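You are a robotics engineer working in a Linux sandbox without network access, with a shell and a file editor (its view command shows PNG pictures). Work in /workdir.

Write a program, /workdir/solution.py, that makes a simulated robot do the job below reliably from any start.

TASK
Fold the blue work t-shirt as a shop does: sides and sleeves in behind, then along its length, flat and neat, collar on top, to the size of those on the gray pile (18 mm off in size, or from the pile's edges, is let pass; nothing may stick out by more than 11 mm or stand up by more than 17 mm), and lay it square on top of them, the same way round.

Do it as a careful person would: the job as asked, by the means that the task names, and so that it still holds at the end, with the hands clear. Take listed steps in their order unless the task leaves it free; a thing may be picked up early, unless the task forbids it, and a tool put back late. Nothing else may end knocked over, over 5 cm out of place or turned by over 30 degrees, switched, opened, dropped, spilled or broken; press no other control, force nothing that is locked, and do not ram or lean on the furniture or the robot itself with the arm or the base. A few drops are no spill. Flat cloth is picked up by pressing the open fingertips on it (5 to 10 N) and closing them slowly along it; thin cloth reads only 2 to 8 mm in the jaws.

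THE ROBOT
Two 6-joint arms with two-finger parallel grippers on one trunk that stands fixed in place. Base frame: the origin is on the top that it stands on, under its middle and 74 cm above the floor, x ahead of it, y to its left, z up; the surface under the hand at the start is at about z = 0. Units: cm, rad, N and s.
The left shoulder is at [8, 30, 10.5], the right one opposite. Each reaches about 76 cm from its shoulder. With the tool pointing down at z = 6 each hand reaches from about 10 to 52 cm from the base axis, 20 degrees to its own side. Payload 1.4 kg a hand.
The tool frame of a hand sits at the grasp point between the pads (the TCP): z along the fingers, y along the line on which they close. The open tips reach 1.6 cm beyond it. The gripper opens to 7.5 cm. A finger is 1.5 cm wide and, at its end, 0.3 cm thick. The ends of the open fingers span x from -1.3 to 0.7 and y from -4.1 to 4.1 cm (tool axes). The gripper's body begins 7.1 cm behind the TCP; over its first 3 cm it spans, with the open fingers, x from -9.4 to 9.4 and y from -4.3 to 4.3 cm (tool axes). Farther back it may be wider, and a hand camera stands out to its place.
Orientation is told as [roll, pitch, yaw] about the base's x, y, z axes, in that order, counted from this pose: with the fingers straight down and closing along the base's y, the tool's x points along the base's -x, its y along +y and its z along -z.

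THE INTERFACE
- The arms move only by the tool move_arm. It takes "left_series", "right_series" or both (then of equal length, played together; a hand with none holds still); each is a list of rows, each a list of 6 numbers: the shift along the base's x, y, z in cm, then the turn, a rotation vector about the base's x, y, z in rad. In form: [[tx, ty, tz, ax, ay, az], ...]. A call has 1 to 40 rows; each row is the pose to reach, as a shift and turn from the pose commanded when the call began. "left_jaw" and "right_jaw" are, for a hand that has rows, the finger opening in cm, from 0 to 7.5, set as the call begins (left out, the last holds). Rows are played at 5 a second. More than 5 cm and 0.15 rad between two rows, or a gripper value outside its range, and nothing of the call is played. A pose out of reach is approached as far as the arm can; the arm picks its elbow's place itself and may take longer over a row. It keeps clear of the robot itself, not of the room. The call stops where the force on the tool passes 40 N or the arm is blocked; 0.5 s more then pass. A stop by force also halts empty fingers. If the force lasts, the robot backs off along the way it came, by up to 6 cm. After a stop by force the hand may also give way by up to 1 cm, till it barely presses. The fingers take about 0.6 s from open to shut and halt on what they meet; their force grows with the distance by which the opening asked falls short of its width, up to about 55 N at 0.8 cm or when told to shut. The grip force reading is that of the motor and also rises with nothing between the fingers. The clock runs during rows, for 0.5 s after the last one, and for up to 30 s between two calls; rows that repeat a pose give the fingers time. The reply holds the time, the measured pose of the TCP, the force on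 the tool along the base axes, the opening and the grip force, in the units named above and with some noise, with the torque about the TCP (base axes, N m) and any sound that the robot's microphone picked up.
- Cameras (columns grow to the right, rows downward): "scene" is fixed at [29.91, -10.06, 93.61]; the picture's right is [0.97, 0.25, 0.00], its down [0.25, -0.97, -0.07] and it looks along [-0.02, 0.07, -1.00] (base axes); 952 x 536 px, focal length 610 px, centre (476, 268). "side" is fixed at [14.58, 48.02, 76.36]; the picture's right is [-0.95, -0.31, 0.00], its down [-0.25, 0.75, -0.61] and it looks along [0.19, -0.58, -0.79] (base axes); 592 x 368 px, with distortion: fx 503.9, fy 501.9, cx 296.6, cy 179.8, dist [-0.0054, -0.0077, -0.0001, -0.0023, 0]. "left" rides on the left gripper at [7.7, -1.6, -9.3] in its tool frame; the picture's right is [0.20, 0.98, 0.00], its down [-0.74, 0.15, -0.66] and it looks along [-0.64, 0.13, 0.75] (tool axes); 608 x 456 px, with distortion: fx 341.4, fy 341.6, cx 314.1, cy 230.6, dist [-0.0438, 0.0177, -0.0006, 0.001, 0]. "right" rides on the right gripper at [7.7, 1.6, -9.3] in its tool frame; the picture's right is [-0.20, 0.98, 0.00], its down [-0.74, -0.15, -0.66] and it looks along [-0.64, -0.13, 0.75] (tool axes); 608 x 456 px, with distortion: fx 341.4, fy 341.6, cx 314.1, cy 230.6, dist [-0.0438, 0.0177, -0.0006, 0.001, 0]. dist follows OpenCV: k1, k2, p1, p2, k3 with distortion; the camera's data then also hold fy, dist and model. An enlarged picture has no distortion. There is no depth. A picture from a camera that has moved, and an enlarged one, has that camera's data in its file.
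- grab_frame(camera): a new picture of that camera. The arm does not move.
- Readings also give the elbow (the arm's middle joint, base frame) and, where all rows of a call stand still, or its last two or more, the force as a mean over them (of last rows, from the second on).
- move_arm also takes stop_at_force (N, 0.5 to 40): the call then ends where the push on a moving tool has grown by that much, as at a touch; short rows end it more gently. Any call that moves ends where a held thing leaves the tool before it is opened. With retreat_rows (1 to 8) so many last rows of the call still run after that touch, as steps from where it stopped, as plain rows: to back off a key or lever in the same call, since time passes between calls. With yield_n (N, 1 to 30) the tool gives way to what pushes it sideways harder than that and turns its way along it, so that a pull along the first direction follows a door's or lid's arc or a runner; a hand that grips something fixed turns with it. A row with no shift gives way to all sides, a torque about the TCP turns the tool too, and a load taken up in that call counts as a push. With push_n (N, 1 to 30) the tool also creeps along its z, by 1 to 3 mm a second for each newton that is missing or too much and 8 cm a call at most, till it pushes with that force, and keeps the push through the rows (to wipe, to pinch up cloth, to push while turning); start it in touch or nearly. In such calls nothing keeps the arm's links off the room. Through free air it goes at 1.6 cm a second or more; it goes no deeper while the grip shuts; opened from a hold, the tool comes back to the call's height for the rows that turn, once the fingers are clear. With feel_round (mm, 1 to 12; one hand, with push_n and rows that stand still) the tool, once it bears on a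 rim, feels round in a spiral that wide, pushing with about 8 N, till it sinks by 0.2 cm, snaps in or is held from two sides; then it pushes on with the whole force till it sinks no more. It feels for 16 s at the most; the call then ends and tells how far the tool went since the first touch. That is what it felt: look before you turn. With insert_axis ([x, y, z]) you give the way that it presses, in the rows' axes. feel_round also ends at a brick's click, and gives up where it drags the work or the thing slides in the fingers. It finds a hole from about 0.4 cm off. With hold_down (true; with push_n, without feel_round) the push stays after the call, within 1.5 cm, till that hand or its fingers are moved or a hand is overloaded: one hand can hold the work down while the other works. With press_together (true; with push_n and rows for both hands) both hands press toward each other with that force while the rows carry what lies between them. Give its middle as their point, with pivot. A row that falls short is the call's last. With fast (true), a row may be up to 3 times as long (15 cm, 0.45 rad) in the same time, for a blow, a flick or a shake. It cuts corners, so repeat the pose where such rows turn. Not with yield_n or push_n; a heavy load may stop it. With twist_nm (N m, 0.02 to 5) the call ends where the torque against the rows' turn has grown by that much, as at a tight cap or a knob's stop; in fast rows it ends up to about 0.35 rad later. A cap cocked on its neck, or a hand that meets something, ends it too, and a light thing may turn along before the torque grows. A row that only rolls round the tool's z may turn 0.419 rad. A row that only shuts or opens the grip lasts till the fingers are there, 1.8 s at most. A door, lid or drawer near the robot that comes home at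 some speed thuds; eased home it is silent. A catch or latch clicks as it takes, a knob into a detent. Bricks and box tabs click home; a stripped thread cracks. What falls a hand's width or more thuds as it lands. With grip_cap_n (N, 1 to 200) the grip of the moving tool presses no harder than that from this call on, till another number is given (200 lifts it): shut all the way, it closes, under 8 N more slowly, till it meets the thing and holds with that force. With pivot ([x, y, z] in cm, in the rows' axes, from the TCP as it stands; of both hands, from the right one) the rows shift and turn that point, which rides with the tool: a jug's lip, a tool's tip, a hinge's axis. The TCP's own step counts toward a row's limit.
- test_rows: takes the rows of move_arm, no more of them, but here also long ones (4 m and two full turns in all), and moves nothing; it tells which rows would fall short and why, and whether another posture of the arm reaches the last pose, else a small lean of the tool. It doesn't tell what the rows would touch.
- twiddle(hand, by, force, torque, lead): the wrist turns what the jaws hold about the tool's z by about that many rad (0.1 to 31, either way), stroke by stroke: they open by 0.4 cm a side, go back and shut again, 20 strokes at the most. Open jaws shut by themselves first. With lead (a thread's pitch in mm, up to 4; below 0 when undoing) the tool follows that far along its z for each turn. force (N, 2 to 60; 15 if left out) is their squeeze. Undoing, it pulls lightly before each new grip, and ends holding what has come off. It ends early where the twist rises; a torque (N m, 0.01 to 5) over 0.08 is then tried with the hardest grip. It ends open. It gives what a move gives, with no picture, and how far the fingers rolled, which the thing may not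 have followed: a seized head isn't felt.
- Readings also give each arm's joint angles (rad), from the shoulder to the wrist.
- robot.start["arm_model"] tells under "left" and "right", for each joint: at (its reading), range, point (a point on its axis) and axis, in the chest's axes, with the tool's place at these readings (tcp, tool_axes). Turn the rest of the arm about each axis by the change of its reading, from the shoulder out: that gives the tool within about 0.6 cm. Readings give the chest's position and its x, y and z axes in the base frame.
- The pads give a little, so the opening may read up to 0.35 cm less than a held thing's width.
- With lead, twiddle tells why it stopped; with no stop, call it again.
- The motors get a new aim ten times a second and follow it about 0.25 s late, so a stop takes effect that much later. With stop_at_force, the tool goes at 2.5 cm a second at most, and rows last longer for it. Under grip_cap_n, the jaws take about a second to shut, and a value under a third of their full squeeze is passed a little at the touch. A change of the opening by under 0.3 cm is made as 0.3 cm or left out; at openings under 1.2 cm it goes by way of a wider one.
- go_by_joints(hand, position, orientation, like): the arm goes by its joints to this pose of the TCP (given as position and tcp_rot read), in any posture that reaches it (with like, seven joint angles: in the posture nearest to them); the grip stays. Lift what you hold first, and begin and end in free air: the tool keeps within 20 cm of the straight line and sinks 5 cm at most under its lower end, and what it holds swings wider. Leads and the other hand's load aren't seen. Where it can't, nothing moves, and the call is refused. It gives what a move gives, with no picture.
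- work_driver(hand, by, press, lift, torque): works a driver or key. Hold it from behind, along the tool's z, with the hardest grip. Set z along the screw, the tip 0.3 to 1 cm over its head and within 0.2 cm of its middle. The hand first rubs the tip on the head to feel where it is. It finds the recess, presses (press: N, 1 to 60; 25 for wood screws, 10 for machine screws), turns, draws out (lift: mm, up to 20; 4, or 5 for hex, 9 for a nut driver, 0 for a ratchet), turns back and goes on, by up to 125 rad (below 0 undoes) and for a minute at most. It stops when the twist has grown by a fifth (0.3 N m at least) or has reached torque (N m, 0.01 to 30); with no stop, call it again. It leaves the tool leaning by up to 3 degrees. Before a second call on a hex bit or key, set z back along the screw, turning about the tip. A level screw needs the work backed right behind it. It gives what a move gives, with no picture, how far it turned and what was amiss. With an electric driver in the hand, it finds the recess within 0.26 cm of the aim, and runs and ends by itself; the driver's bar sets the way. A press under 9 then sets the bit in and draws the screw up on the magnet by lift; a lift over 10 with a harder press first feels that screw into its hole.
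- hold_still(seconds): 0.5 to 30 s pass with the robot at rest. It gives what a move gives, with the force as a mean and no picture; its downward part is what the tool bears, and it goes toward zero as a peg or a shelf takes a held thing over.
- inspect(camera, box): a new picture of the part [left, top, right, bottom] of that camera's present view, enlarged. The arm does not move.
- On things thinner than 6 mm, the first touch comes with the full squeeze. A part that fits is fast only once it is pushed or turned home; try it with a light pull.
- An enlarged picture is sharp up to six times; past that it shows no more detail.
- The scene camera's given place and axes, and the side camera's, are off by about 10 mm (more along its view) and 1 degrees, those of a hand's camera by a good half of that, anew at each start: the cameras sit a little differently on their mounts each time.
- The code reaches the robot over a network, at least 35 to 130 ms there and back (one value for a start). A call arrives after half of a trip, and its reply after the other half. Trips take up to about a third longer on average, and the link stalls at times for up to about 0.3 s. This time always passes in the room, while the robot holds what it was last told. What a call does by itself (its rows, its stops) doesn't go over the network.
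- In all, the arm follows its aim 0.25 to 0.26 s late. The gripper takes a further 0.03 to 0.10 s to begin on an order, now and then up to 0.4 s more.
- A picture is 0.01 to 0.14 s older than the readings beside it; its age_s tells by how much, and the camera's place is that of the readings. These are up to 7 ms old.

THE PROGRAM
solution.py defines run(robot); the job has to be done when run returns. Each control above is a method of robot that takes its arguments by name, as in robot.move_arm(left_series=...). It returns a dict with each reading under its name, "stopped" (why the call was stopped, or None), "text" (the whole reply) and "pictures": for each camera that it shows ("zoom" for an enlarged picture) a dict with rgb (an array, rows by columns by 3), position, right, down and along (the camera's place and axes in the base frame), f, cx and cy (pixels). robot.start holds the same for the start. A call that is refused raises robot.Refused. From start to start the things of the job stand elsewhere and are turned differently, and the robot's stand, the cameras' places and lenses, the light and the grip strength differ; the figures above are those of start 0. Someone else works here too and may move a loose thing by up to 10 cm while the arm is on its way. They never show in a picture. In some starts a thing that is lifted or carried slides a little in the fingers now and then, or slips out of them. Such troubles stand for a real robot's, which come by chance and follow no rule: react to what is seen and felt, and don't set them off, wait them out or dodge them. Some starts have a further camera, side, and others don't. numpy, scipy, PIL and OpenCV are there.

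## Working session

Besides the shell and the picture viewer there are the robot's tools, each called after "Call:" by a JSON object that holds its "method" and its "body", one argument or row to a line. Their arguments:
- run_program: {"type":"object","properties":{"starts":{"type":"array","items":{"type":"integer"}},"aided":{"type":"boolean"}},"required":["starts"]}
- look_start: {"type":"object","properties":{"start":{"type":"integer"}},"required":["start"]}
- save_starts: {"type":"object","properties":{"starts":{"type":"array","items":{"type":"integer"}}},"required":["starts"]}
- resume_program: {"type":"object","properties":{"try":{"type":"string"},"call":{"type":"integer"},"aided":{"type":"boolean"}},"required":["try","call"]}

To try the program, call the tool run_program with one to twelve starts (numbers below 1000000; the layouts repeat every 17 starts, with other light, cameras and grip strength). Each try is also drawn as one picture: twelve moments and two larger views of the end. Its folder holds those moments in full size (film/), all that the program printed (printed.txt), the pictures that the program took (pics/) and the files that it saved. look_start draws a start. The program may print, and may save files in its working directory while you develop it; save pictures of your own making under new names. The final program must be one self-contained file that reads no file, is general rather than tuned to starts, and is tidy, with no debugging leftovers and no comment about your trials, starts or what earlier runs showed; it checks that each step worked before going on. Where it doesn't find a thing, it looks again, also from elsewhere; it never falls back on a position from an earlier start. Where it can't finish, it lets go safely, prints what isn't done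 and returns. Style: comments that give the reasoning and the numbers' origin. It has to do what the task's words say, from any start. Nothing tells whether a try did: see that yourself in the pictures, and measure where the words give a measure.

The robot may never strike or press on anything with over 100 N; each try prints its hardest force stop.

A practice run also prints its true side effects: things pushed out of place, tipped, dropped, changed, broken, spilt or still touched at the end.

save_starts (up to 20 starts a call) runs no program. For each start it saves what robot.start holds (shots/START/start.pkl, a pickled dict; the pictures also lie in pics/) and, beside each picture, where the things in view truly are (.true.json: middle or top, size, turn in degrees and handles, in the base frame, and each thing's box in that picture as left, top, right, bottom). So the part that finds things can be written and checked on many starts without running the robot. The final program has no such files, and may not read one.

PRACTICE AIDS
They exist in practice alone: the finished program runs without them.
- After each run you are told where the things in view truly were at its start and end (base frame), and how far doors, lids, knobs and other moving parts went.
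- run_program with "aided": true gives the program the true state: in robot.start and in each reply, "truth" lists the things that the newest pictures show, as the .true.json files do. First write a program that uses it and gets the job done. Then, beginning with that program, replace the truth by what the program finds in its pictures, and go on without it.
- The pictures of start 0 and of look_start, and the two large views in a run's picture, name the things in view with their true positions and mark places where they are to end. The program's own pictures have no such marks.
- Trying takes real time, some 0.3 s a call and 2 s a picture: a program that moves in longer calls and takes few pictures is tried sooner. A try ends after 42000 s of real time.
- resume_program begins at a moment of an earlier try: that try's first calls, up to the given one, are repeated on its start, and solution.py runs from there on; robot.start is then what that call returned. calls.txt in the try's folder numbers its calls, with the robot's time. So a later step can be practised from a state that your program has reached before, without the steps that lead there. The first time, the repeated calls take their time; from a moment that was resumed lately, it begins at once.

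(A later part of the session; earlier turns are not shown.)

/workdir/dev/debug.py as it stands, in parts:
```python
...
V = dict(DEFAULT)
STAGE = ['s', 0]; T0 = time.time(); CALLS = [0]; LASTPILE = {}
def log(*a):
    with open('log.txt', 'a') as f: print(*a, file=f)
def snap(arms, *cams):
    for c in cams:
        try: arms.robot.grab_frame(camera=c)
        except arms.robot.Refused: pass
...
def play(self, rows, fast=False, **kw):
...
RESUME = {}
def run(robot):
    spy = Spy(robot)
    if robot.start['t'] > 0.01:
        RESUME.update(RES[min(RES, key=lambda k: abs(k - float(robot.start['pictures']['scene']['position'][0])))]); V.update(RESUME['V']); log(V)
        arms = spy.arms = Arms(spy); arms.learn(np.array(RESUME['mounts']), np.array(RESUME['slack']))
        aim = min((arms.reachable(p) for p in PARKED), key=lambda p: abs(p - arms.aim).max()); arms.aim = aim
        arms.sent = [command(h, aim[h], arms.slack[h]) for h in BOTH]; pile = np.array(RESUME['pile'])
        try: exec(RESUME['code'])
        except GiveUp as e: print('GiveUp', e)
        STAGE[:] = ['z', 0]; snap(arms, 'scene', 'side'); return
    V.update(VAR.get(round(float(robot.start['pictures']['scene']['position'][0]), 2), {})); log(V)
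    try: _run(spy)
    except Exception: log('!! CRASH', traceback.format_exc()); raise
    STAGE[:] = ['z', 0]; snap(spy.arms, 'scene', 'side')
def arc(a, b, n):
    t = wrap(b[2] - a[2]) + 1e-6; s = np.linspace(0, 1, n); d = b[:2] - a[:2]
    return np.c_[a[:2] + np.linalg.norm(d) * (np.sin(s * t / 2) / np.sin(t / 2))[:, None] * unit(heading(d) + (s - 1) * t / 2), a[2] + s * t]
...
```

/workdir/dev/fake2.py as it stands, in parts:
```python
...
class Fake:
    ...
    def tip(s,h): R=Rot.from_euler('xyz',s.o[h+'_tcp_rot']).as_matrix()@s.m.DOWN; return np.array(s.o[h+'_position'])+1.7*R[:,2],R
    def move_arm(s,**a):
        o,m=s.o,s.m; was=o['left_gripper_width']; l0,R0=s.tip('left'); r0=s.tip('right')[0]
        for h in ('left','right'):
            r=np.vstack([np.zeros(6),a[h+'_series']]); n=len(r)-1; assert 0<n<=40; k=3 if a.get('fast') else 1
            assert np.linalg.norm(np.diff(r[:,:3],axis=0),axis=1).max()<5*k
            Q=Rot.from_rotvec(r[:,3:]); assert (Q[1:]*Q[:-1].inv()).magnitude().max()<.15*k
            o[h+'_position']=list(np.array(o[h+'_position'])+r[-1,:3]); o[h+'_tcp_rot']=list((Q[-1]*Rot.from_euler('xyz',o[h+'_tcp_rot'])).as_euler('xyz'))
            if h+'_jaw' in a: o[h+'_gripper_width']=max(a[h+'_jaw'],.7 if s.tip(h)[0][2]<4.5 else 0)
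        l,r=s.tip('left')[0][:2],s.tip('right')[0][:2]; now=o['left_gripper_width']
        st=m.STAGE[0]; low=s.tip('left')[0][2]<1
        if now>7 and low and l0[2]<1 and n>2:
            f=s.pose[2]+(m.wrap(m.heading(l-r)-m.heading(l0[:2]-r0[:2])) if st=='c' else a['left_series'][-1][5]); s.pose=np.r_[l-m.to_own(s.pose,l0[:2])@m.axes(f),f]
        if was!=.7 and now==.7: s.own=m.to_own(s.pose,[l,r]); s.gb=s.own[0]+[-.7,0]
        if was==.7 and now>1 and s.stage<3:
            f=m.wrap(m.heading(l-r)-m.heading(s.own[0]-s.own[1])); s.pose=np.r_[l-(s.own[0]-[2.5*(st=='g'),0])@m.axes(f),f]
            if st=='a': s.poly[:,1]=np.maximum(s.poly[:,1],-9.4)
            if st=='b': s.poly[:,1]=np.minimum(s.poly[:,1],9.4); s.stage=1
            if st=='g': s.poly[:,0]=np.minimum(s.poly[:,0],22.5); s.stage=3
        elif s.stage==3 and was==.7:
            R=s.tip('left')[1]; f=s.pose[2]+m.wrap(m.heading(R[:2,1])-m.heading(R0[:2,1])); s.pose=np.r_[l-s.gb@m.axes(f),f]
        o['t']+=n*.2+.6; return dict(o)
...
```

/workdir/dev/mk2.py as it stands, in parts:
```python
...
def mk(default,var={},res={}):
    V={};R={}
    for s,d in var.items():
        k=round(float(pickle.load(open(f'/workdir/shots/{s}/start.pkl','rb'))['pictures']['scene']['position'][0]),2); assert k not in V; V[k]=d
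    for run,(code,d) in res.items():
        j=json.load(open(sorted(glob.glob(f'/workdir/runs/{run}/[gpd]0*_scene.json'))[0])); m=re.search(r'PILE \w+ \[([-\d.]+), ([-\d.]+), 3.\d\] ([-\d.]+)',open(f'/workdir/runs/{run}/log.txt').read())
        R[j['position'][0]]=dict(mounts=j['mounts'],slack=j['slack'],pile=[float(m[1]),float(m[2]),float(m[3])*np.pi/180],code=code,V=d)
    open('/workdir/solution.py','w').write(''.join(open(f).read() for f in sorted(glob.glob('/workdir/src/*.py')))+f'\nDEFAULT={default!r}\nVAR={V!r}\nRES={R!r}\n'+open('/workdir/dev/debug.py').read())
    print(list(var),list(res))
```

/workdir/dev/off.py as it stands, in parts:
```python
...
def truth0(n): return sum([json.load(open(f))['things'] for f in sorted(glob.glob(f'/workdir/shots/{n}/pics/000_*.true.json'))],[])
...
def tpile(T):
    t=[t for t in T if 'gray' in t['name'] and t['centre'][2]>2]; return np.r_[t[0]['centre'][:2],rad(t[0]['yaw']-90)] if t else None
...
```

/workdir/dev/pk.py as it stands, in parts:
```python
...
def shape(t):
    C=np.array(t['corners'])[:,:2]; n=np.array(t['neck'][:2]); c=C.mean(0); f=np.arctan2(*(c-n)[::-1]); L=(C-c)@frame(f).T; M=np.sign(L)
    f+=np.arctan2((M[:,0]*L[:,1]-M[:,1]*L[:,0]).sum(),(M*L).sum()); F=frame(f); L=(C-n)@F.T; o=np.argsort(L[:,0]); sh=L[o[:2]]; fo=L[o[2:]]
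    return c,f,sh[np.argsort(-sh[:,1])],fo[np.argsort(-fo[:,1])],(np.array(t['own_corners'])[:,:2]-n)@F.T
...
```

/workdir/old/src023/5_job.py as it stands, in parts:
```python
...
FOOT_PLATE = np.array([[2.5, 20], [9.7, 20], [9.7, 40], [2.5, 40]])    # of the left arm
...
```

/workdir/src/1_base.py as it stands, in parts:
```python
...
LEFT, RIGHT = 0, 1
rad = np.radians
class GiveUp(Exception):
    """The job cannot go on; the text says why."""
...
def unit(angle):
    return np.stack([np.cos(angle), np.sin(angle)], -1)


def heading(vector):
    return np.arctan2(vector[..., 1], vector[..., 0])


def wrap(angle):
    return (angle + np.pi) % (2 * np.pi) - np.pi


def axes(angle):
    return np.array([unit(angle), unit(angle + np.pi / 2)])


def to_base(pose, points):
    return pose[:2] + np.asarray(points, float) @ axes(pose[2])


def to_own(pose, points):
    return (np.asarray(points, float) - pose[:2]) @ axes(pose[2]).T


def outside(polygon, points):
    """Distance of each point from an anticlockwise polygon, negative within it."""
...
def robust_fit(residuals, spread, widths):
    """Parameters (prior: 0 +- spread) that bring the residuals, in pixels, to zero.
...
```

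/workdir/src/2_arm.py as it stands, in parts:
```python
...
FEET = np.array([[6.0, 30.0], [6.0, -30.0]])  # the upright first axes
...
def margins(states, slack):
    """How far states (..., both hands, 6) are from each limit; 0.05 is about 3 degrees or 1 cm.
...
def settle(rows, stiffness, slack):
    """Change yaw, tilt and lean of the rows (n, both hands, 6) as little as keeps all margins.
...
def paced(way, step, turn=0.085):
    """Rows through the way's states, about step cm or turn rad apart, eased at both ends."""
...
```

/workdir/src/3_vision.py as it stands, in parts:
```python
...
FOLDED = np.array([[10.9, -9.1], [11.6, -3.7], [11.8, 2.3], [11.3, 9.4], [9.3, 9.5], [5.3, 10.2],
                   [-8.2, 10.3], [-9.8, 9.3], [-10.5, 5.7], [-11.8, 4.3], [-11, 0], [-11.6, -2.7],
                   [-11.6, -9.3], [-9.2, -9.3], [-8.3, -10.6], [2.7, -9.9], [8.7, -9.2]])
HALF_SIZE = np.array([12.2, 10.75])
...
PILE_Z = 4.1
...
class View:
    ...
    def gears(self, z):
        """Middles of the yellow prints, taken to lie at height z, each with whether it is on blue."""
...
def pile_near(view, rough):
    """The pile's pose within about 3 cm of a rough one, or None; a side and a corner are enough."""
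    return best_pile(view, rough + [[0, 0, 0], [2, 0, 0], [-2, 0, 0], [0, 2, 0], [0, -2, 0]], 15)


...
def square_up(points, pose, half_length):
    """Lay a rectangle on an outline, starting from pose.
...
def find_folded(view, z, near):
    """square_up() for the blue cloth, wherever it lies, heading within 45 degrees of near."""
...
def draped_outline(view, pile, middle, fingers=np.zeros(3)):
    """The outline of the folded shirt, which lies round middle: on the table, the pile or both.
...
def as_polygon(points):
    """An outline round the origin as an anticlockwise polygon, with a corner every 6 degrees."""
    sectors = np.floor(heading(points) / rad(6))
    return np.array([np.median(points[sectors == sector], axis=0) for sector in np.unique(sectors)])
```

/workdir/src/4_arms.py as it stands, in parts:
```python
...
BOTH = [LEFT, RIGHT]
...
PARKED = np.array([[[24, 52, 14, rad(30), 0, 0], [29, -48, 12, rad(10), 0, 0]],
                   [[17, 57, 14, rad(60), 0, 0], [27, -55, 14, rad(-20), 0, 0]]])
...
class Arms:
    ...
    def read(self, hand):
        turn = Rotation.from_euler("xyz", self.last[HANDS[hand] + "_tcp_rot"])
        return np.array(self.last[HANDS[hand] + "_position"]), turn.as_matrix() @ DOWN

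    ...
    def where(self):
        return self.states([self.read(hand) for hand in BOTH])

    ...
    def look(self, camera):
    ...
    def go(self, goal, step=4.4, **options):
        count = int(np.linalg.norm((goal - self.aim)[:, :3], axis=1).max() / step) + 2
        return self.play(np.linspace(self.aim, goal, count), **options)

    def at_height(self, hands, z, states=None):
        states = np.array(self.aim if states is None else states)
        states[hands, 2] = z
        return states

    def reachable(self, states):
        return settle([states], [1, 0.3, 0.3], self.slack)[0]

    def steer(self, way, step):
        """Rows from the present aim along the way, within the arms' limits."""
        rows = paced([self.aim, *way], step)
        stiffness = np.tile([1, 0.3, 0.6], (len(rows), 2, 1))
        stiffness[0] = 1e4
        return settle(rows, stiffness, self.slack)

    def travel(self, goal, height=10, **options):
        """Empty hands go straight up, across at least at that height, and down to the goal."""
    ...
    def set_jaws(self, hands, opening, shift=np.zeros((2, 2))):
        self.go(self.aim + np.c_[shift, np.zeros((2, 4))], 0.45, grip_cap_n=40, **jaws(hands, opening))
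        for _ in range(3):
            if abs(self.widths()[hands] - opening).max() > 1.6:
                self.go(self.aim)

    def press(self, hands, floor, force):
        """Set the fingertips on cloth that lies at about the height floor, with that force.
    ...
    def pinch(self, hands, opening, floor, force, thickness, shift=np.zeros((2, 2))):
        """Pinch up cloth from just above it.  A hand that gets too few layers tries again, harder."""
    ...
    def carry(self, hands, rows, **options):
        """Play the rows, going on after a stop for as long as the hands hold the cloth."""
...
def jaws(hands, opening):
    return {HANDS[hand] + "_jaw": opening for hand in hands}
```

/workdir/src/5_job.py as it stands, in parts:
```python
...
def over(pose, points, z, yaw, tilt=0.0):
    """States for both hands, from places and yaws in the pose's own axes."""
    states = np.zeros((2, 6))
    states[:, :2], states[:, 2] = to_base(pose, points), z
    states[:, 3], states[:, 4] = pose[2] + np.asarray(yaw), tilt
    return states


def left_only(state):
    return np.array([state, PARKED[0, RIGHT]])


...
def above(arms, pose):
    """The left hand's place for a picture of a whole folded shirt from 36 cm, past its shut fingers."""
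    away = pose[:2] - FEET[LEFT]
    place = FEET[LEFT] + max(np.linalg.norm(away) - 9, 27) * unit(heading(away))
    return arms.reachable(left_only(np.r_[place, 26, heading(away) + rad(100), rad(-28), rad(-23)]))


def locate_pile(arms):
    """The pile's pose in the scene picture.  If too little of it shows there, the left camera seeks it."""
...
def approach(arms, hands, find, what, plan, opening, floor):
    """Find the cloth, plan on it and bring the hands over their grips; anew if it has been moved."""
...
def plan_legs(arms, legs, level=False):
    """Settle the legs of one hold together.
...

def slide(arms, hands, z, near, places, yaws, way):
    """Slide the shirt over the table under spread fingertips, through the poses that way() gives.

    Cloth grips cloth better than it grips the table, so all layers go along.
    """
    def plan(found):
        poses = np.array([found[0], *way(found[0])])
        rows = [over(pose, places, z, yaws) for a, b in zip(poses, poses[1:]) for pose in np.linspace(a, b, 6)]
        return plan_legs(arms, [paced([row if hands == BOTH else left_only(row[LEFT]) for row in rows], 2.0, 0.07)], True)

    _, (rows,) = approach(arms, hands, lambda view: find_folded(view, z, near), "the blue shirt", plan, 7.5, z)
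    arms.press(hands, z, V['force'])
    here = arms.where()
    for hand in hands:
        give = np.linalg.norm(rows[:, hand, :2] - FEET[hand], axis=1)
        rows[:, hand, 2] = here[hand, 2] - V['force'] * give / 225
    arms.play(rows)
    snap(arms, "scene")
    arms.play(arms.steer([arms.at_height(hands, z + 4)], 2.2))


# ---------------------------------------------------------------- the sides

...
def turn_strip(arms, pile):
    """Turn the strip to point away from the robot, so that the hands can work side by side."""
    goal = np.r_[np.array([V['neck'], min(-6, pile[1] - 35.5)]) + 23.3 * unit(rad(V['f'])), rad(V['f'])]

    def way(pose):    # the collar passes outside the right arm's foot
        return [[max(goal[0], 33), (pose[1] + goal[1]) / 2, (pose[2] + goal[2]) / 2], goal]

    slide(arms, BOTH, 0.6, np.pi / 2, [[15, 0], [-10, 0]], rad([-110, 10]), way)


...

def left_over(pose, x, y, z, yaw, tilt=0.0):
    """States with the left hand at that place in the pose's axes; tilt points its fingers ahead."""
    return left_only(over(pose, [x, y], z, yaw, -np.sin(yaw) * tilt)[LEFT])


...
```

View /tmp/m.png

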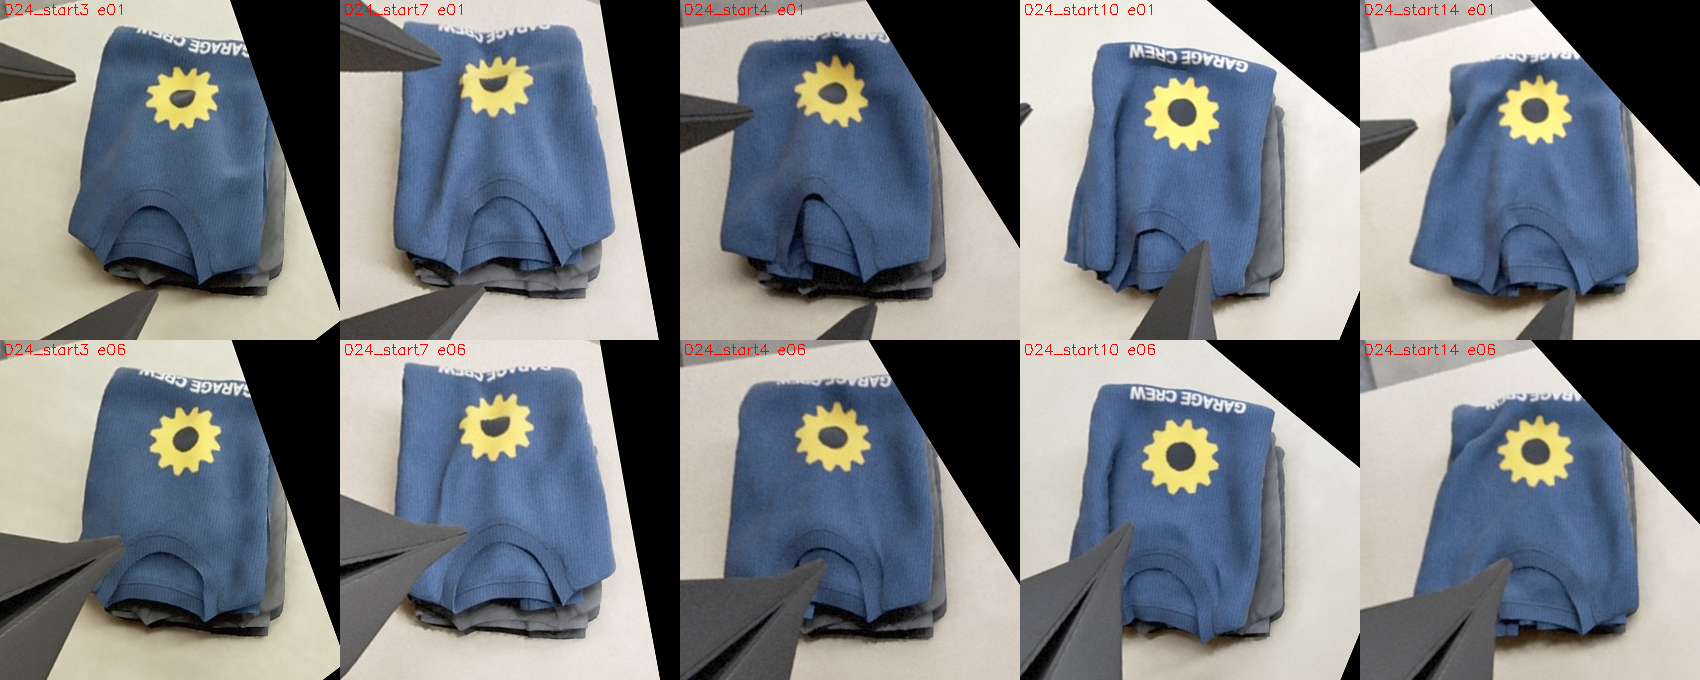

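```bash
cd /workdir; for n in 15 4 7; do grep -E "  left" runs/025_start$n/log.txt | tail -6 | head -4 | cut -c1-110; done; cat > /tmp/t9.py <<'E'
exec(open('/workdir/dev/off.py').read()); exec(open('/workdir/src/4_arms.py').read()); exec(open('/workdir/src/5_job.py').read())
np.set_printoptions(precision=0)
Z=np.zeros((2,5)); PIVOT=np.array(eval(sys.argv[1]),float); FOOT_PLATE = np.array([[2.5, 20], [9.7, 20], [9.7, 40], [2.5, 40]])
def swung(pile, angle): return np.r_[to_base(pile, PIVOT) - PIVOT @ axes(pile[2] + angle), pile[2] + angle]
for n in range(17):
    p=tpile(truth0(n))
    for th in np.arange(0,100,2):
        q=swung(p,rad(th)); S=np.r_[to_base(q,[-28.5,0]),q[2]]; rim=to_base(S,1.05*HALF_SIZE*[[1,1],[1,0],[1,-1],[-1,-1],[-1,0],[-1,1],[0,1]])[::-1]
        if np.linalg.norm(to_base(S,[2,0])-FEET[0])>22 and outside(rim,np.zeros((1,2)))[0]>7 and outside(FOOT_PLATE,rim).min()>1.5: break
    out=f'{n:2d} {p[:2]} {np.degrees(p[2]):4.0f} th {th} P {q[:2]} {np.degrees(q[2]):.0f} S {S[:2]}'
    for h,yaw,lean in ((0,-90,-15),(1,-90,-15)):
        out+='  ||'
        for k in (1,.5,0):
            st=PARKED[1].copy(); st[h]=over(swung(p,rad(th*k)),[-5.5,-11.4],.6,rad(yaw))[0]; st[h,5]=rad(lean); r=settle([st],[30,1e4,.3],Z)[0]; m=margins(r,Z).min()
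            out+=' | r%2.0f %3.0f %3.0f%s'%(np.linalg.norm(st[h,:2]-FEET[h]),np.degrees(r[h,3]-st[h,3]),np.degrees(r[h,5]),' ' if m>0.01 else '!')
    print(out)
E
timeout 300 python3 /tmp/t9.py "[15,-2]"; timeout 300 python3 /tmp/t9.py "[9,0]"
```

```text
     left [34.4  40.62  8.63] [ 80. -14. -10.] err [-0.09 -0.1  -0.37] F [-1.8, -3.1, -2.1] w 0.0
     left [52.87 22.24  4.2 ] [-53.   1.   5.] err [ 0.15 -0.2   0.1 ] F [-8.1, 1.7, -1.8] w 7.49
     left [45.03 27.11  0.91] [-73.  -0.  -8.] err [ 0.2  -0.09 -0.19] F [7.5, -2.9, 0.0] w 7.49
     left [40.43 31.8   1.68] [-95.   1. -11.] err [ 0.59 -0.61  0.58] F [2.5, -3.1, 2.2] w 7.49
     left [35.68 39.06  8.75] [113.   1. -15.] err [-0.13 -0.05 -0.25] F [-2.3, -3.0, -1.7] w 7.5
     left [44.82 14.27  4.07] [-73.   0.  -8.] err [-0.04  0.03 -0.03] F [-8.8, 2.9, -2.8] w 7.5
     left [40.28 21.05  0.89] [-84.  -0. -12.] err [-0.2  -0.47 -0.21] F [4.3, -2.8, -0.2] w 7.5
     left [37.9  26.99  0.9 ] [-97.  -0. -13.] err [-0.08 -0.39 -0.2 ] F [1.0, -0.6, -0.4] w 7.5
     left [42.18 29.64  8.65] [49.  0. -0.] err [-0.15 -0.17 -0.35] F [-1.1, -0.1, -0.3] w 7.49
     left [52.18 21.96  4.49] [-43.   1.   5.] err [ 0.01 -0.15  0.39] F [-8.5, 2.0, -1.6] w 7.49
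     left [45.87 25.29  0.85] [-57.  -0.  -7.] err [ 0.08 -0.11 -0.25] F [3.4, -0.9, 1.5] w 7.49
     left [41.63 27.76  0.79] [-71.  -0.  -9.] err [ 0.03 -0.54 -0.31] F [5.0, -2.2, 0.0] w 7.49
 0 [44. 38.]  -10 th 40 P [44. 27.] 30 S [20. 13.]  || | r42  -0  -9  | r35   0 -15  | r31   0 -15   || | r59  -5 -63  | r60  12 -34  | r65  35 -49!
 1 [44. 42.]   19 th 22 P [46. 36.] 41 S [24. 17.]  || | r44  -0  -6  | r40  -0 -15  | r36   0 -15   || | r69 -29 -56! | r69 -14 -54! | r69  -1 -55!
 2 [48. 38.]    7 th 26 P [50. 31.] 33 S [26. 15.]  || | r47  -0  -0  | r42  -0 -14  | r38   0 -15   || | r66 -21 -56! | r66  -4 -56! | r67  11 -56!
 3 [43. 24.]  -14 th 54 P [44. 11.] 40 S [22. -7.]  || | r52   0  14  | r41  -0 -10  | r33   0 -15   || | r50  -0   7  | r48   0 -19  | r53  30 -40!
 4 [46. 38.]   -7 th 36 P [46. 28.] 29 S [21. 15.]  || | r43  -0  -7  | r37   0 -15  | r33   0 -15   || | r61  -6 -72  | r62  10 -46  | r66  30 -52!
 5 [41. 39.]   12 th 28 P [43. 32.] 40 S [22. 13.]  || | r42  -0  -9  | r37  -0 -15  | r32   0 -15   || | r64 -20 -61! | r64  -2 -57! | r65  14 -54!
 6 [38. 22.]  -21 th 60 P [38.  7.] 39 S [ 16. -11.]  || | r50  -0   8  | r38  -0 -15  | r28   0 -15   || | r43   0 -15  | r42   3 -37  | r49  26 -36!
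 7 [44. 41.]   19 th 22 P [46. 36.] 41 S [25. 17.]  || | r44  -0  -5  | r40  -0 -15  | r37   0 -15   || | r69 -29 -57! | r68 -14 -56! | r69  -1 -55!
 8 [45. 41.]   28 th 16 P [47. 38.] 44 S [26. 18.]  || | r45  -0  -4  | r42  -0 -12  | r39  -0 -15   || | r71 -36 -57! | r71 -23 -59! | r71 -13 -56!
 9 [39. 40.]   -6 th 44 P [41. 29.] 38 S [18. 11.]  || | r40  -0 -12  | r32   0 -15  | r26   0 -15   || | r60  -8 -84  | r60   9 -34  | r65  35 -50!
10 [36. 38.]  -22 th 76 P [39. 20.] 54 S [22. -3.]  || | r44  -0  -3  | r30   0 -15  | r21   0 -15   || | r55  11  43  | r53   9 -33  | r64 -42 -30!
11 [45. 38.]    0 th 32 P [46. 30.] 32 S [22. 15.]  || | r44  -0  -6  | r38  -0 -15  | r34   0 -15   || | r63 -13 -62  | r63   6 -54! | r66  22 -53!
12 [42. 40.]   15 th 26 P [44. 33.] 41 S [23. 15.]  || | r43  -0  -8  | r38  -0 -15  | r34   0 -15   || | r66 -24 -57! | r65  -6 -58! | r66   8 -55!
13 [46. 37.]   -7 th 36 P [46. 28.] 29 S [21. 14.]  || | r44  -0  -6  | r37  -0 -15  | r33   0 -15   || | r61  -5 -76  | r62   9 -41  | r65  30 -51!
14 [47. 41.]  -14 th 46 P [47. 29.] 32 S [23. 14.]  || | r45  -0  -4  | r37   0 -15  | r33   0 -15   || | r63 -14 -63  | r64  13 -53! | r69  33 -54!
15 [47. 43.]   -5 th 40 P [49. 33.] 35 S [25. 16.]  || | r46  -0  -3  | r39  -0 -15  | r35   0 -15   || | r67 -23 -57! | r68   2 -55! | r71  20 -54!
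16 [43. 43.]   26 th 18 P [45. 39.] 44 S [25. 19.]  || | r43  -0  -8  | r40  -0 -15  | r37   0 -15   || | r71 -32 -54! | r71 -20 -59! | r71 -10 -57!
 0 [44. 38.]  -10 th 44 P [45. 31.] 34 S [22. 15.]  || | r43  -0  -8  | r36   0 -15  | r31   0 -15   || | r63 -15 -61! | r62  11 -47  | r65  35 -49!
 1 [44. 42.]   19 th 24 P [46. 38.] 43 S [25. 19.]  || | r44  -0  -7  | r40  -0 -15  | r36   0 -15   || | r71 -31 -55! | r70 -16 -55! | r69  -1 -55!
 2 [48. 38.]    7 th 30 P [50. 33.] 37 S [27. 16.]  || | r47  -0   1  | r43  -0 -13  | r38   0 -15   || | r69 -28 -57! | r67  -7 -58! | r67  11 -56!
 3 [43. 24.]  -14 th 56 P [45. 16.] 42 S [24. -3.]  || | r50  -0   9  | r41  -0 -12  | r33   0 -15   || | r55  14  43  | r51   0 -21  | r53  30 -40!
 4 [46. 38.]   -7 th 42 P [47. 31.] 35 S [24. 15.]  || | r45  -0  -4  | r38  -0 -15  | r33   0 -15   || | r65 -20 -59! | r64   7 -55! | r66  30 -52!
 5 [41. 39.]   12 th 32 P [43. 34.] 44 S [23. 15.]  || | r42  -0  -8  | r37  -0 -15  | r32   0 -15   || | r67 -27 -59! | r65  -6 -57! | r65  14 -54!
 6 [38. 22.]  -21 th 66 P [40. 13.] 45 S [20. -8.]  || | r48  -0   5  | r38  -0 -15  | r28   0 -15   || | r49  -0  -9  | r45   2 -32  | r49  26 -36!
 7 [44. 41.]   19 th 24 P [46. 38.] 43 S [25. 18.]  || | r44  -0  -6  | r40  -0 -15  | r37   0 -15   || | r71 -34 -55! | r69 -16 -55! | r69  -1 -55!
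 8 [45. 41.]   28 th 18 P [46. 39.] 46 S [26. 19.]  || | r45  -0  -4  | r42  -0 -12  | r39  -0 -15   || | r73 -38 -55! | r71 -24 -59! | r71 -13 -56!
 9 [39. 40.]   -6 th 50 P [42. 33.] 44 S [21. 13.]  || | r41  -0 -11  | r33   0 -15  | r26   0 -15   || | r64 -23 -61! | r63   7 -48  | r65  35 -50!
10 [36. 38.]  -22 th 78 P [40. 28.] 56 S [24.  4.]  || | r42  -0  -6  | r30   0 -15  | r21   0 -15   || | r61  33  45! | r57   9 -32  | r64 -42 -30!
11 [45. 38.]    0 th 36 P [47. 33.] 36 S [24. 16.]  || | r44  -0  -5  | r39  -0 -15  | r34   0 -15   || | r66 -21 -59! | r65   2 -56! | r66  22 -53!
12 [42. 40.]   15 th 28 P [44. 36.] 43 S [23. 16.]  || | r42  -0  -9  | r38  -0 -15  | r34   0 -15   || | r68 -28 -57! | r67  -9 -56! | r66   8 -55!
13 [46. 37.]   -7 th 40 P [47. 31.] 33 S [23. 15.]  || | r44  -0  -5  | r38  -0 -15  | r33   0 -15   || | r65 -17 -59! | r63   8 -53! | r65  30 -51!
14 [47. 41.]  -14 th 50 P [48. 34.] 36 S [25. 17.]  || | r45  -0  -3  | r38   0 -15  | r33   0 -15   || | r68 -24 -57! | r66   8 -56! | r69  33 -54!
15 [47. 43.]   -5 th 46 P [49. 36.] 41 S [28. 18.]  || | r47  -0   1  | r40  -0 -15  | r35   0 -15   || | r72 -34 -55! | r70  -4 -55! | r71  20 -54!
16 [43. 43.]   26 th 22 P [45. 40.] 48 S [26. 19.]  || | r44  -0  -6  | r40  -0 -15  | r37   0 -15   || | r73 -37 -60! | r72 -22 -59! | r71 -10 -57!
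```

```bash
cd /workdir; python3 - <<'E'
s=open('src/5_job.py').read()
a=s.index('def slide(arms'); b=s.index('# ---------------------------------------------------------------- the sides')
s=s[:a]+'''def plan_slide(arms, hands, z, poses, places, yaws):
    rows = [over(pose, places, z, yaws) for a, b in zip(poses, poses[1:]) for pose in np.linspace(a, b, 6)]
    return plan_legs(arms, [paced([row if hands == BOTH else left_only(row[LEFT]) for row in rows], 2.0, 0.07)], True)


def slide(arms, hands, z, rows, force):
    """Slide cloth over the table under spread fingertips, which start just above it.

    Cloth grips cloth better than it grips the table, so all layers go along.
    """
    arms.press(hands, z, force)
    here = arms.where()
    for hand in hands:
        give = np.linalg.norm(rows[:, hand, :2] - FEET[hand], axis=1)
        rows[:, hand, 2] = here[hand, 2] - force * give / 225
    arms.play(rows)
    snap(arms, "scene")
    arms.play(arms.steer([arms.at_height(hands, z + 4)], 2.2))


def slide_shirt(arms, hands, z, near, places, yaws, way):
    """Find the folded shirt, which heads about near, and slide it through the poses that way() gives."""
    _, (rows,) = approach(arms, hands, lambda view: find_folded(view, z, near), "the blue shirt",
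                          lambda found: plan_slide(arms, hands, z, [found[0], *way(found[0])], places, yaws), 7.5, z)
    slide(arms, hands, z, rows, V['force'])


'''+s[b:]
s=s.replace("    slide(arms, BOTH, 0.6, np.pi / 2,","    slide_shirt(arms, BOTH, 0.6, np.pi / 2,")
a=s.index('def left_over('); b=s.index('def run(robot)')
s=s[:a]+'''PIVOT = np.array([18.0, -2.0])    # in the pile's axes
BEHIND = 28.5                     # a shirt's length, and room for a finger
FOOT_PLATE = np.array([[2.5, 20], [9.7, 20], [9.7, 40], [2.5, 40]])    # of the left arm
ALONG = -np.pi / 2                # the yaw at which the fingers close along a shirt


def left_over(pose, x, y, z, yaw):
    return left_only(over(pose, [x, y], z, yaw)[LEFT])


def behind(pile):
    return np.r_[to_base(pile, [-BEHIND, 0]), pile[2]]


def swung_aside(pile):
    """The pile's pose after the least swing that leaves room for the shirt straight behind it."""
    for angle in pile[2] + rad(np.arange(0, 90, 2)):
        pose = np.r_[to_base(pile, PIVOT) - PIVOT @ axes(angle), angle]
        rim = to_base(behind(pose), 1.1 * FOLDED)
        if (np.linalg.norm(behind(pose)[:2] - FEET[LEFT]) > 22.5 and outside(FOOT_PLATE, rim).min() > 2
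                and outside(rim, np.zeros((1, 2)))[0] > 9):
            break
    return pose


def arc(start, end):
    """Poses on the even turn that leads from start to end."""
    turn, shares, chord = wrap(end[2] - start[2]) + 1e-6, np.linspace(0, 1, 7), end[:2] - start[:2]
    lengths = np.linalg.norm(chord) * np.sin(shares * turn / 2) / np.sin(turn / 2)
    return np.c_[start[:2] + lengths[:, None] * unit(heading(chord) + (shares - 1) * turn / 2), start[2] + shares * turn]


def slide_pile(arms, pile, goal, z):
    x, yaw, opening, force = V['out' if z < 5 else 'back']
    (rows,) = plan_slide(arms, [LEFT], z, arc(pile, goal), [x, 0.4], rad(yaw))
    arms.travel(arms.at_height([LEFT], z + 4, rows[0]), **jaws([LEFT], opening))
    log("gears", [to_own(pile, gear) for gear, _ in arms.look("left").gears(z)])
    slide(arms, [LEFT], z, rows, force)


def push_pile(arms, pile, goal):
    def state(pose, out, z):
        return left_over(pose, -5.5, -11.4 - out, z, ALONG) + [[0, 0, 0, 0, 0, rad(-18)], [0] * 6]
    (rows,) = plan_legs(arms, [paced([state(pile, 3, 0.7)] + [state(pose, 0, 0.7) for pose in arc(pile, goal)], 1.6)], True)
    arms.travel(arms.at_height([LEFT], 4, rows[0]), **jaws([LEFT], 7.5))
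    arms.go(rows[0], 1.7)
    arms.play(rows)
    snap(arms, "scene", "left")
    arms.play(arms.steer([state(goal, 2, 1.5), state(goal, 2.5, 9)], 2.5))


def track(arms, pile, shape, expected):
    """The held shirt's pose in the pile's axes, from its outline shape.  Near the fingers it is bent."""
    fingers = arms.where()[LEFT, :3]
    points = draped_outline(arms.look("scene"), pile, to_base(pile, expected[:2]), fingers)
    points = to_own(pile, points[np.linalg.norm(points - fingers[:2], axis=1) > 11])
    change, left = robust_fit(lambda x: outside(shape, to_own(expected + x, points)), [2, 1, 0.06], (3, 2, 1.5, 1, 0.7, 0.7))
    log("DRAG expected", expected * [1, 1, 57], "seen", (expected + change) * [1, 1, 57], len(left), np.sum(abs(left) < 0.7))
    snap(arms, "left")
    return expected + change


def draw_up(arms, pile):
    """Take the middle of the fold and draw the shirt straight up onto the pile.

    Lifted, it would fall open; drawn, it keeps its shape.  Shirt and pile are compared in the same
    camera, so that its errors cancel.
    """
    def find(view):
        found = find_folded(view, 1.2, pile[2])
        if found is not None:
            pose, (side, other, front), half_length = found
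            log("package", to_own(pile, pose[:2]), np.degrees(pose[2] - pile[2]), 2 * half_length, np.polyval(side - other, [3 - half_length, half_length]))
            return pose, front[1] - V['gx'], as_polygon(to_own(pose, draped_outline(view, pile, pose[:2])))

    def plan(found):
        return plan_legs(arms, [np.array([left_over(found[0], found[1], 0, z, ALONG) for z in (1, 4)])])

    (pose, _, shape), _ = approach(arms, [LEFT], find, "the folded shirt", plan, V['open2'], 1.0)
    if not 20 < np.ptp(shape[:, 0]) < 32:
        raise GiveUp("the fold along the length didn't hold")
    arms.pinch([LEFT], V['open2'], 1.0, 7, 0.3)
    pose = np.r_[to_own(pile, pose[:2]) + [2.5, 0], wrap(pose[2] - pile[2])]    # the lift draws it on by 2.5 cm
    for rest, z in ((-pose[0] - 0.5, V['zd']), (12, V['zd']), (4.5, V['zl']), (1.5, V['zl'] - 0.4), (0, V['zl'] - 0.7)):
        goal = np.r_[V['bias'][0] - rest, V['bias'][1], 0]
        place = to_own(pile, arms.aim[LEFT, :2]) + [max(goal[0] - pose[0], 0), goal[1] - to_base(pose, [9, 0])[1]]
        if not arms.carry([LEFT], arms.steer([left_over(pile, *place, z, ALONG)], V['vt'])):
            raise GiveUp("the shirt slipped out of the fingers on its way to the pile")
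        pose = track(arms, pile, shape, goal)
    # The hand moves on as it opens, or the hind finger would push up a wrinkle.
    opening, shift, out = V['release']
    arms.play(arms.steer([left_over(pile, *place + [shift, 0], z, ALONG)], 1.3), **jaws([LEFT], opening))
    arms.play(arms.steer([left_over(pile, *place + [shift + out, 0], 10, ALONG)], 2.2))


def smooth(arms, pile):
    for x, y, yaw, before, after, force in V['pats']:
        snap(arms, "scene")
        arms.travel(settle([left_over(pile, x, y, 9.5, rad(yaw))], [3, 1e4, 0.3], arms.slack)[0], 9.5, **jaws([LEFT], before))
        arms.press([LEFT], 5.2, force)
        if after != before:
            arms.set_jaws([LEFT], after)
        arms.play(arms.steer([arms.at_height([LEFT], 10)], 2.5))


def judge(arms, pile):
    """The shirt's pose in the pile's axes, and its half size along them."""
    arms.travel(arms.reachable(PARKED[1]), 13)
    view = arms.look("scene")
    points = to_own(pile, draped_outline(view, pile, pile[:2]))
    snap(arms, "side")
    found = square_up(points, np.zeros(3), HALF_SIZE[0]) if len(points) > 40 else None
    low, high = np.percentile(points, [0.5, 99.5], axis=0)
    log("JUDGE", low, high, found and np.degrees(found[0][2]).round(1), "pile", pile, pile_near(view, pile))


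def lay_on_pile(arms):
    home = locate_pile(arms)
    aside = swung_aside(home)
    slide_shirt(arms, [LEFT], 1.2, 0.2, [1, 0], ALONG, lambda pose: [behind(aside)])
    STAGE[:] = ['q', 0]
    slide_pile(arms, home, aside, PILE_Z)
    pile = locate_pile(arms)
    shirt = find_folded(arms.look("scene"), 1.2, pile[2])[0]
    miss = to_own(behind(pile), to_base(shirt, [[-10, 0], [10, 0]])) - [[-10, 0], [10, 0]]
    log("ASIDE", aside, to_own(aside, pile[:2]), np.degrees(pile[2] - aside[2]), "miss", miss.ravel())
    if abs(miss[:, 1]).max() > V['miss'] or miss[1, 0] > 1.2:
        slide_shirt(arms, [LEFT], 1.2, pile[2], [1, 0], ALONG, lambda pose: [behind(pile)])
    STAGE[:] = ['d', 0]
    draw_up(arms, pile)
    STAGE[:] = ['e', 0]
    smooth(arms, pile)
    judge(arms, pile)
    STAGE[:] = ['f', 0]
    if V['back']:
        slide_pile(arms, pile, home, PILE_Z + 1.1)
    else:
        push_pile(arms, pile, home)
    arms.travel(above(arms, home), 13)
    snap(arms, "left")


'''+s[b:]
open('src/5_job.py','w').write(s)
d=open('dev/debug.py').read()
open('dev/debug.py','w').write(d[:d.index('def arc(')])
f=open('dev/fake2.py').read()
f=f.replace("        if was!=.7 and now==.7:","""        if st in 'qf' and 1<s.tip('left')[0][2]<4 and 1<l0[2]<4 and n>2:
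            d=a['left_series'][-1][5]; s.pile=np.r_[l-m.to_own(s.pile,l0[:2])@m.axes(s.pile[2]+.93*d),s.pile[2]+.93*d]
            if st=='f': s.pose=np.r_[l-m.to_own(s.pose,l0[:2])@m.axes(s.pose[2]+d),s.pose[2]+d]
        if was!=.7 and now==.7:""")
open('dev/fake2.py','w').write(f)
E
cat > /tmp/mk.py <<'E'
import sys; sys.path.insert(0,'/workdir/dev'); from mk2 import mk
def path(l,h=24,t=-15,t2=-25):
    m=max(l,22); return [[0,.5,0,0,l],[-2,6,0,0,l],[-7,12.5,0,0,l],[-13,18,0,t/2,m],[-17,h,0,t,m],[-14,h-.5,0,t,m],[-8,20,0,t,m],[0,11.5,0,(t+t2)/2,l],[6,5,0,t2,l],[8,3,.2,t2,l],[10,2.2,.3,t2,l]]
D=dict(half=(8.8,9.5,9.8),f=10,neck=12,inset=2.2,open1=6,at=0.3,path=path(14),k=6,v1=2.8,v2=2.6,press=8,thick=.3,pause=1,force=6,
 gx=1.7,open2=6,zd=8.5,zl=6.7,vt=2.2,bias=(0,0),miss=1.2,out=(-4.5,0,7.5,8),back=(-4.5,0,7.5,8),
 release=(4.5,1.7,0.5),pats=[(8.5,4,0,7.5,7.5,6),(8.5,-4,0,7.5,7.5,6)])
VAR={0:{},1:dict(zd=7.5),3:{},4:dict(back=(-4.5,0,2,8)),5:dict(gx=2.2),6:dict(back=(-4.5,0,7.5,12)),7:dict(back=None),8:dict(zd=7.5,gx=2.2),9:dict(back=None),10:{},14:dict(back=(-4.5,0,7.5,12)),15:dict(open2=7,gx=2.5)}
if __name__=='__main__':
    mk(D,VAR,{})
E
python3 /tmp/mk.py; (timeout 550 python3 dev/fake2.py 0 1 2 3 4 5 6 7 8 > /tmp/o1 2>&1 & timeout 550 python3 dev/fake2.py 9 10 11 12 13 14 15 16 >/tmp/o2 2>&1; wait); cat /tmp/o1 /tmp/o2 | cut -c1-170; grep -hE "^(ASIDE|gears)" /tmp/f{0,3,6,8,10,15}/log.txt; grep -hE "^(DRAG|package)" /tmp/f10/log.txt
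```

```text
[0, 1, 3, 4, 5, 6, 7, 8, 9, 10, 14, 15] []
Not done: laying it square on the pile (the folded shirt is not to be seen).
0 t 149 cpu 10.1
Done: the folded shirt lies on the pile.
1 t 192 cpu 12.2 JUDGE [-10.15  -9.59] [13.65  9.3 ] -0.7 pile [43.58 41.35  0.33] [43.57 41.3   0.33]
Not done: laying it square on the pile (the folded shirt is not to be seen).
2 t 148 cpu 9.4
Not done: laying it square on the pile (the fold along the length didn't hold).
3 t 165 cpu 9.8 
    [92] q slide<slide_shirt<lay_on_pile n=22 t=145.1 real=9 !! margin -0.07 at 22:4 
    [94] q slide<slide_shirt<lay_on_pile n=4 t=147.5 real=9 !! margin -0.07 at 0:4 
    [95] d travel<observe<approach n=18 t=152.3 real=9 !! margin -0.04 at 1:4
Done: the folded shirt lies on the pile.
4 t 196 cpu 10.0 JUDGE [-10.5  -9.8] [13.85  9.35] -0.7 pile [45.72 37.6  -0.12] [45.67 37.57 -0.12]
Done: the folded shirt lies on the pile.
5 t 191 cpu 9.3 JUDGE [-10.18  -9.53] [13.92  8.26] None pile [43.99 30.27  0.66] [43.97 30.24  0.66]
Not done: laying it square on the pile (the folded shirt is not to be seen).
6 t 160 cpu 9.7 
    [88] q travel<approach<slide_shirt n=29 t=139.4 real=9 !! margin -0.01 at 29:6 
    [90] q go<press<slide n=3 t=140.7 real=10 !! margin -0.01 at 0:6 
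    [91] q go<press<slide n=1 t=141.5 real=10 !! margin -0.01 at 1:6 
    [92] q slide<slide_shirt<lay_on_pile n=25 t=147.5 real=10 !! margin -0.25 at 25:4 
    [94] q slide<slide_shirt<lay_on_pile n=4 t=151.7 real=10 !! margin -0.24 at 0:4 
    [95] d travel<observe<approach n=15 t=156.1 real=10 !! margin -0.15 at 1:4
Done: the folded shirt lies on the pile.
7 t 199 cpu 9.3 JUDGE [-10.36  -9.7 ] [13.56  9.36] -0.8 pile [44.01 40.95  0.33] [43.98 40.91  0.33]
Done: the folded shirt lies on the pile.
8 t 192 cpu 11.8 JUDGE [-10.38  -9.72] [13.56  9.36] -1.0 pile [44.49 41.31  0.49] [44.47 41.28  0.49]
Done: the folded shirt lies on the pile.
9 t 198 cpu 12.5 JUDGE [-10.3   -9.62] [13.55  9.49] -0.6 pile [43.13 23.9   0.77] [43.11 23.85  0.77]
Done: the folded shirt lies on the pile.
10 t 199 cpu 12.0 JUDGE [-10.03  -9.68] [14.    9.67] 0.0 pile [39.48 16.52  0.82] [39.47 16.48  0.82]
Done: the folded shirt lies on the pile.
11 t 194 cpu 11.7 JUDGE [-10.45  -9.77] [13.96  9.23] -1.0 pile [45.09 38.01  0.  ] [45.05 37.98 -0.  ]
Not done: laying it square on the pile (the folded shirt is not to be seen).
12 t 147 cpu 8.6 
    [92] q slide<slide_shirt<lay_on_pile n=12 t=137.1 real=8 !! margin -0.09 at 12:4 
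    [94] q slide<slide_shirt<lay_on_pile n=4 t=139.5 real=8 !! margin -0.09 at 0:4 
    [95] d travel<observe<approach n=15 t=143.7 real=9 !! margin -0.04 at 2:4
Done: the folded shirt lies on the pile.
13 t 196 cpu 11.7 JUDGE [-10.44  -9.72] [13.67  9.27] -0.7 pile [45.74 36.84 -0.12] [45.7  36.8  -0.12]
Not done: laying it square on the pile (the fold along the length didn't hold).
14 t 161 cpu 9.9
Not done: laying it square on the pile (the folded shirt is not to be seen).
15 t 149 cpu 10.1
Done: the folded shirt lies on the pile.
16 t 192 cpu 10.9 
    [92] q slide<slide_shirt<lay_on_pile n=9 t=136.1 real=9 !! margin -0.00 at 9:4 JUDGE [-10.26  -9.61] [13.38  9.9 ] -0.7 pile [42.8  43.08  0.45] [42.78 43.06  0.45]
gears [array([ 5.63, -0.56])]
ASIDE [44.55 24.97  0.52] [ 5.5 11.1] -40.0 miss [ 11.96 -36.82   7.28 -23.96]
gears [array([ 5.65, -0.65])]
ASIDE [44.35  8.57  0.66] [ 8.49 13.42] -52.0 miss [ 18.61 -30.85  14.23 -43.33]
gears [array([ 5.61, -0.59])]
ASIDE [38.37  3.98  0.68] [10.73 14.59] -59.99999999999999 miss [ 22.61 -36.68  20.74 -45.12]
gears [array([ 5.66, -0.73])]
ASIDE [46.98 36.93  0.77] [1.25 4.88] -16.0 miss [  1.66 -15.69   0.86 -10.1 ]
gears [array([ 7.4, -0.2])]
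gears [array([ 5.53, -0.67])]
ASIDE [39.38 16.79  0.91] [-0.15 -0.24] -5.114920040287986 miss [ 0.33 -3.13  0.26 -1.39]
gears [array([ 7.69, -0.23])]
gears [array([ 5.59, -0.67])]
ASIDE [49.08 30.71  0.61] [ 5.5 11.1] -39.99999999999999 miss [ 11.91 -36.81   7.24 -23.97]
package [-28.52  -0.01] -0.030679611209914207 24.089833325563184 [18.85 18.88]
DRAG expected [-25.52   0.     0.  ] seen [-27.32  -0.08  -0.28] 76 76
DRAG expected [-12   0   0] seen [-12.19  -0.02  -0.47] 77 77
DRAG expected [-4.5  0.   0. ] seen [-4.38  0.27 -0.08] 79 79
DRAG expected [-1.5  0.   0. ] seen [-1.7   0.02  0.19] 80 80
DRAG expected [0 0 0] seen [ 0.1  -0.08 -0.11] 79 79
```

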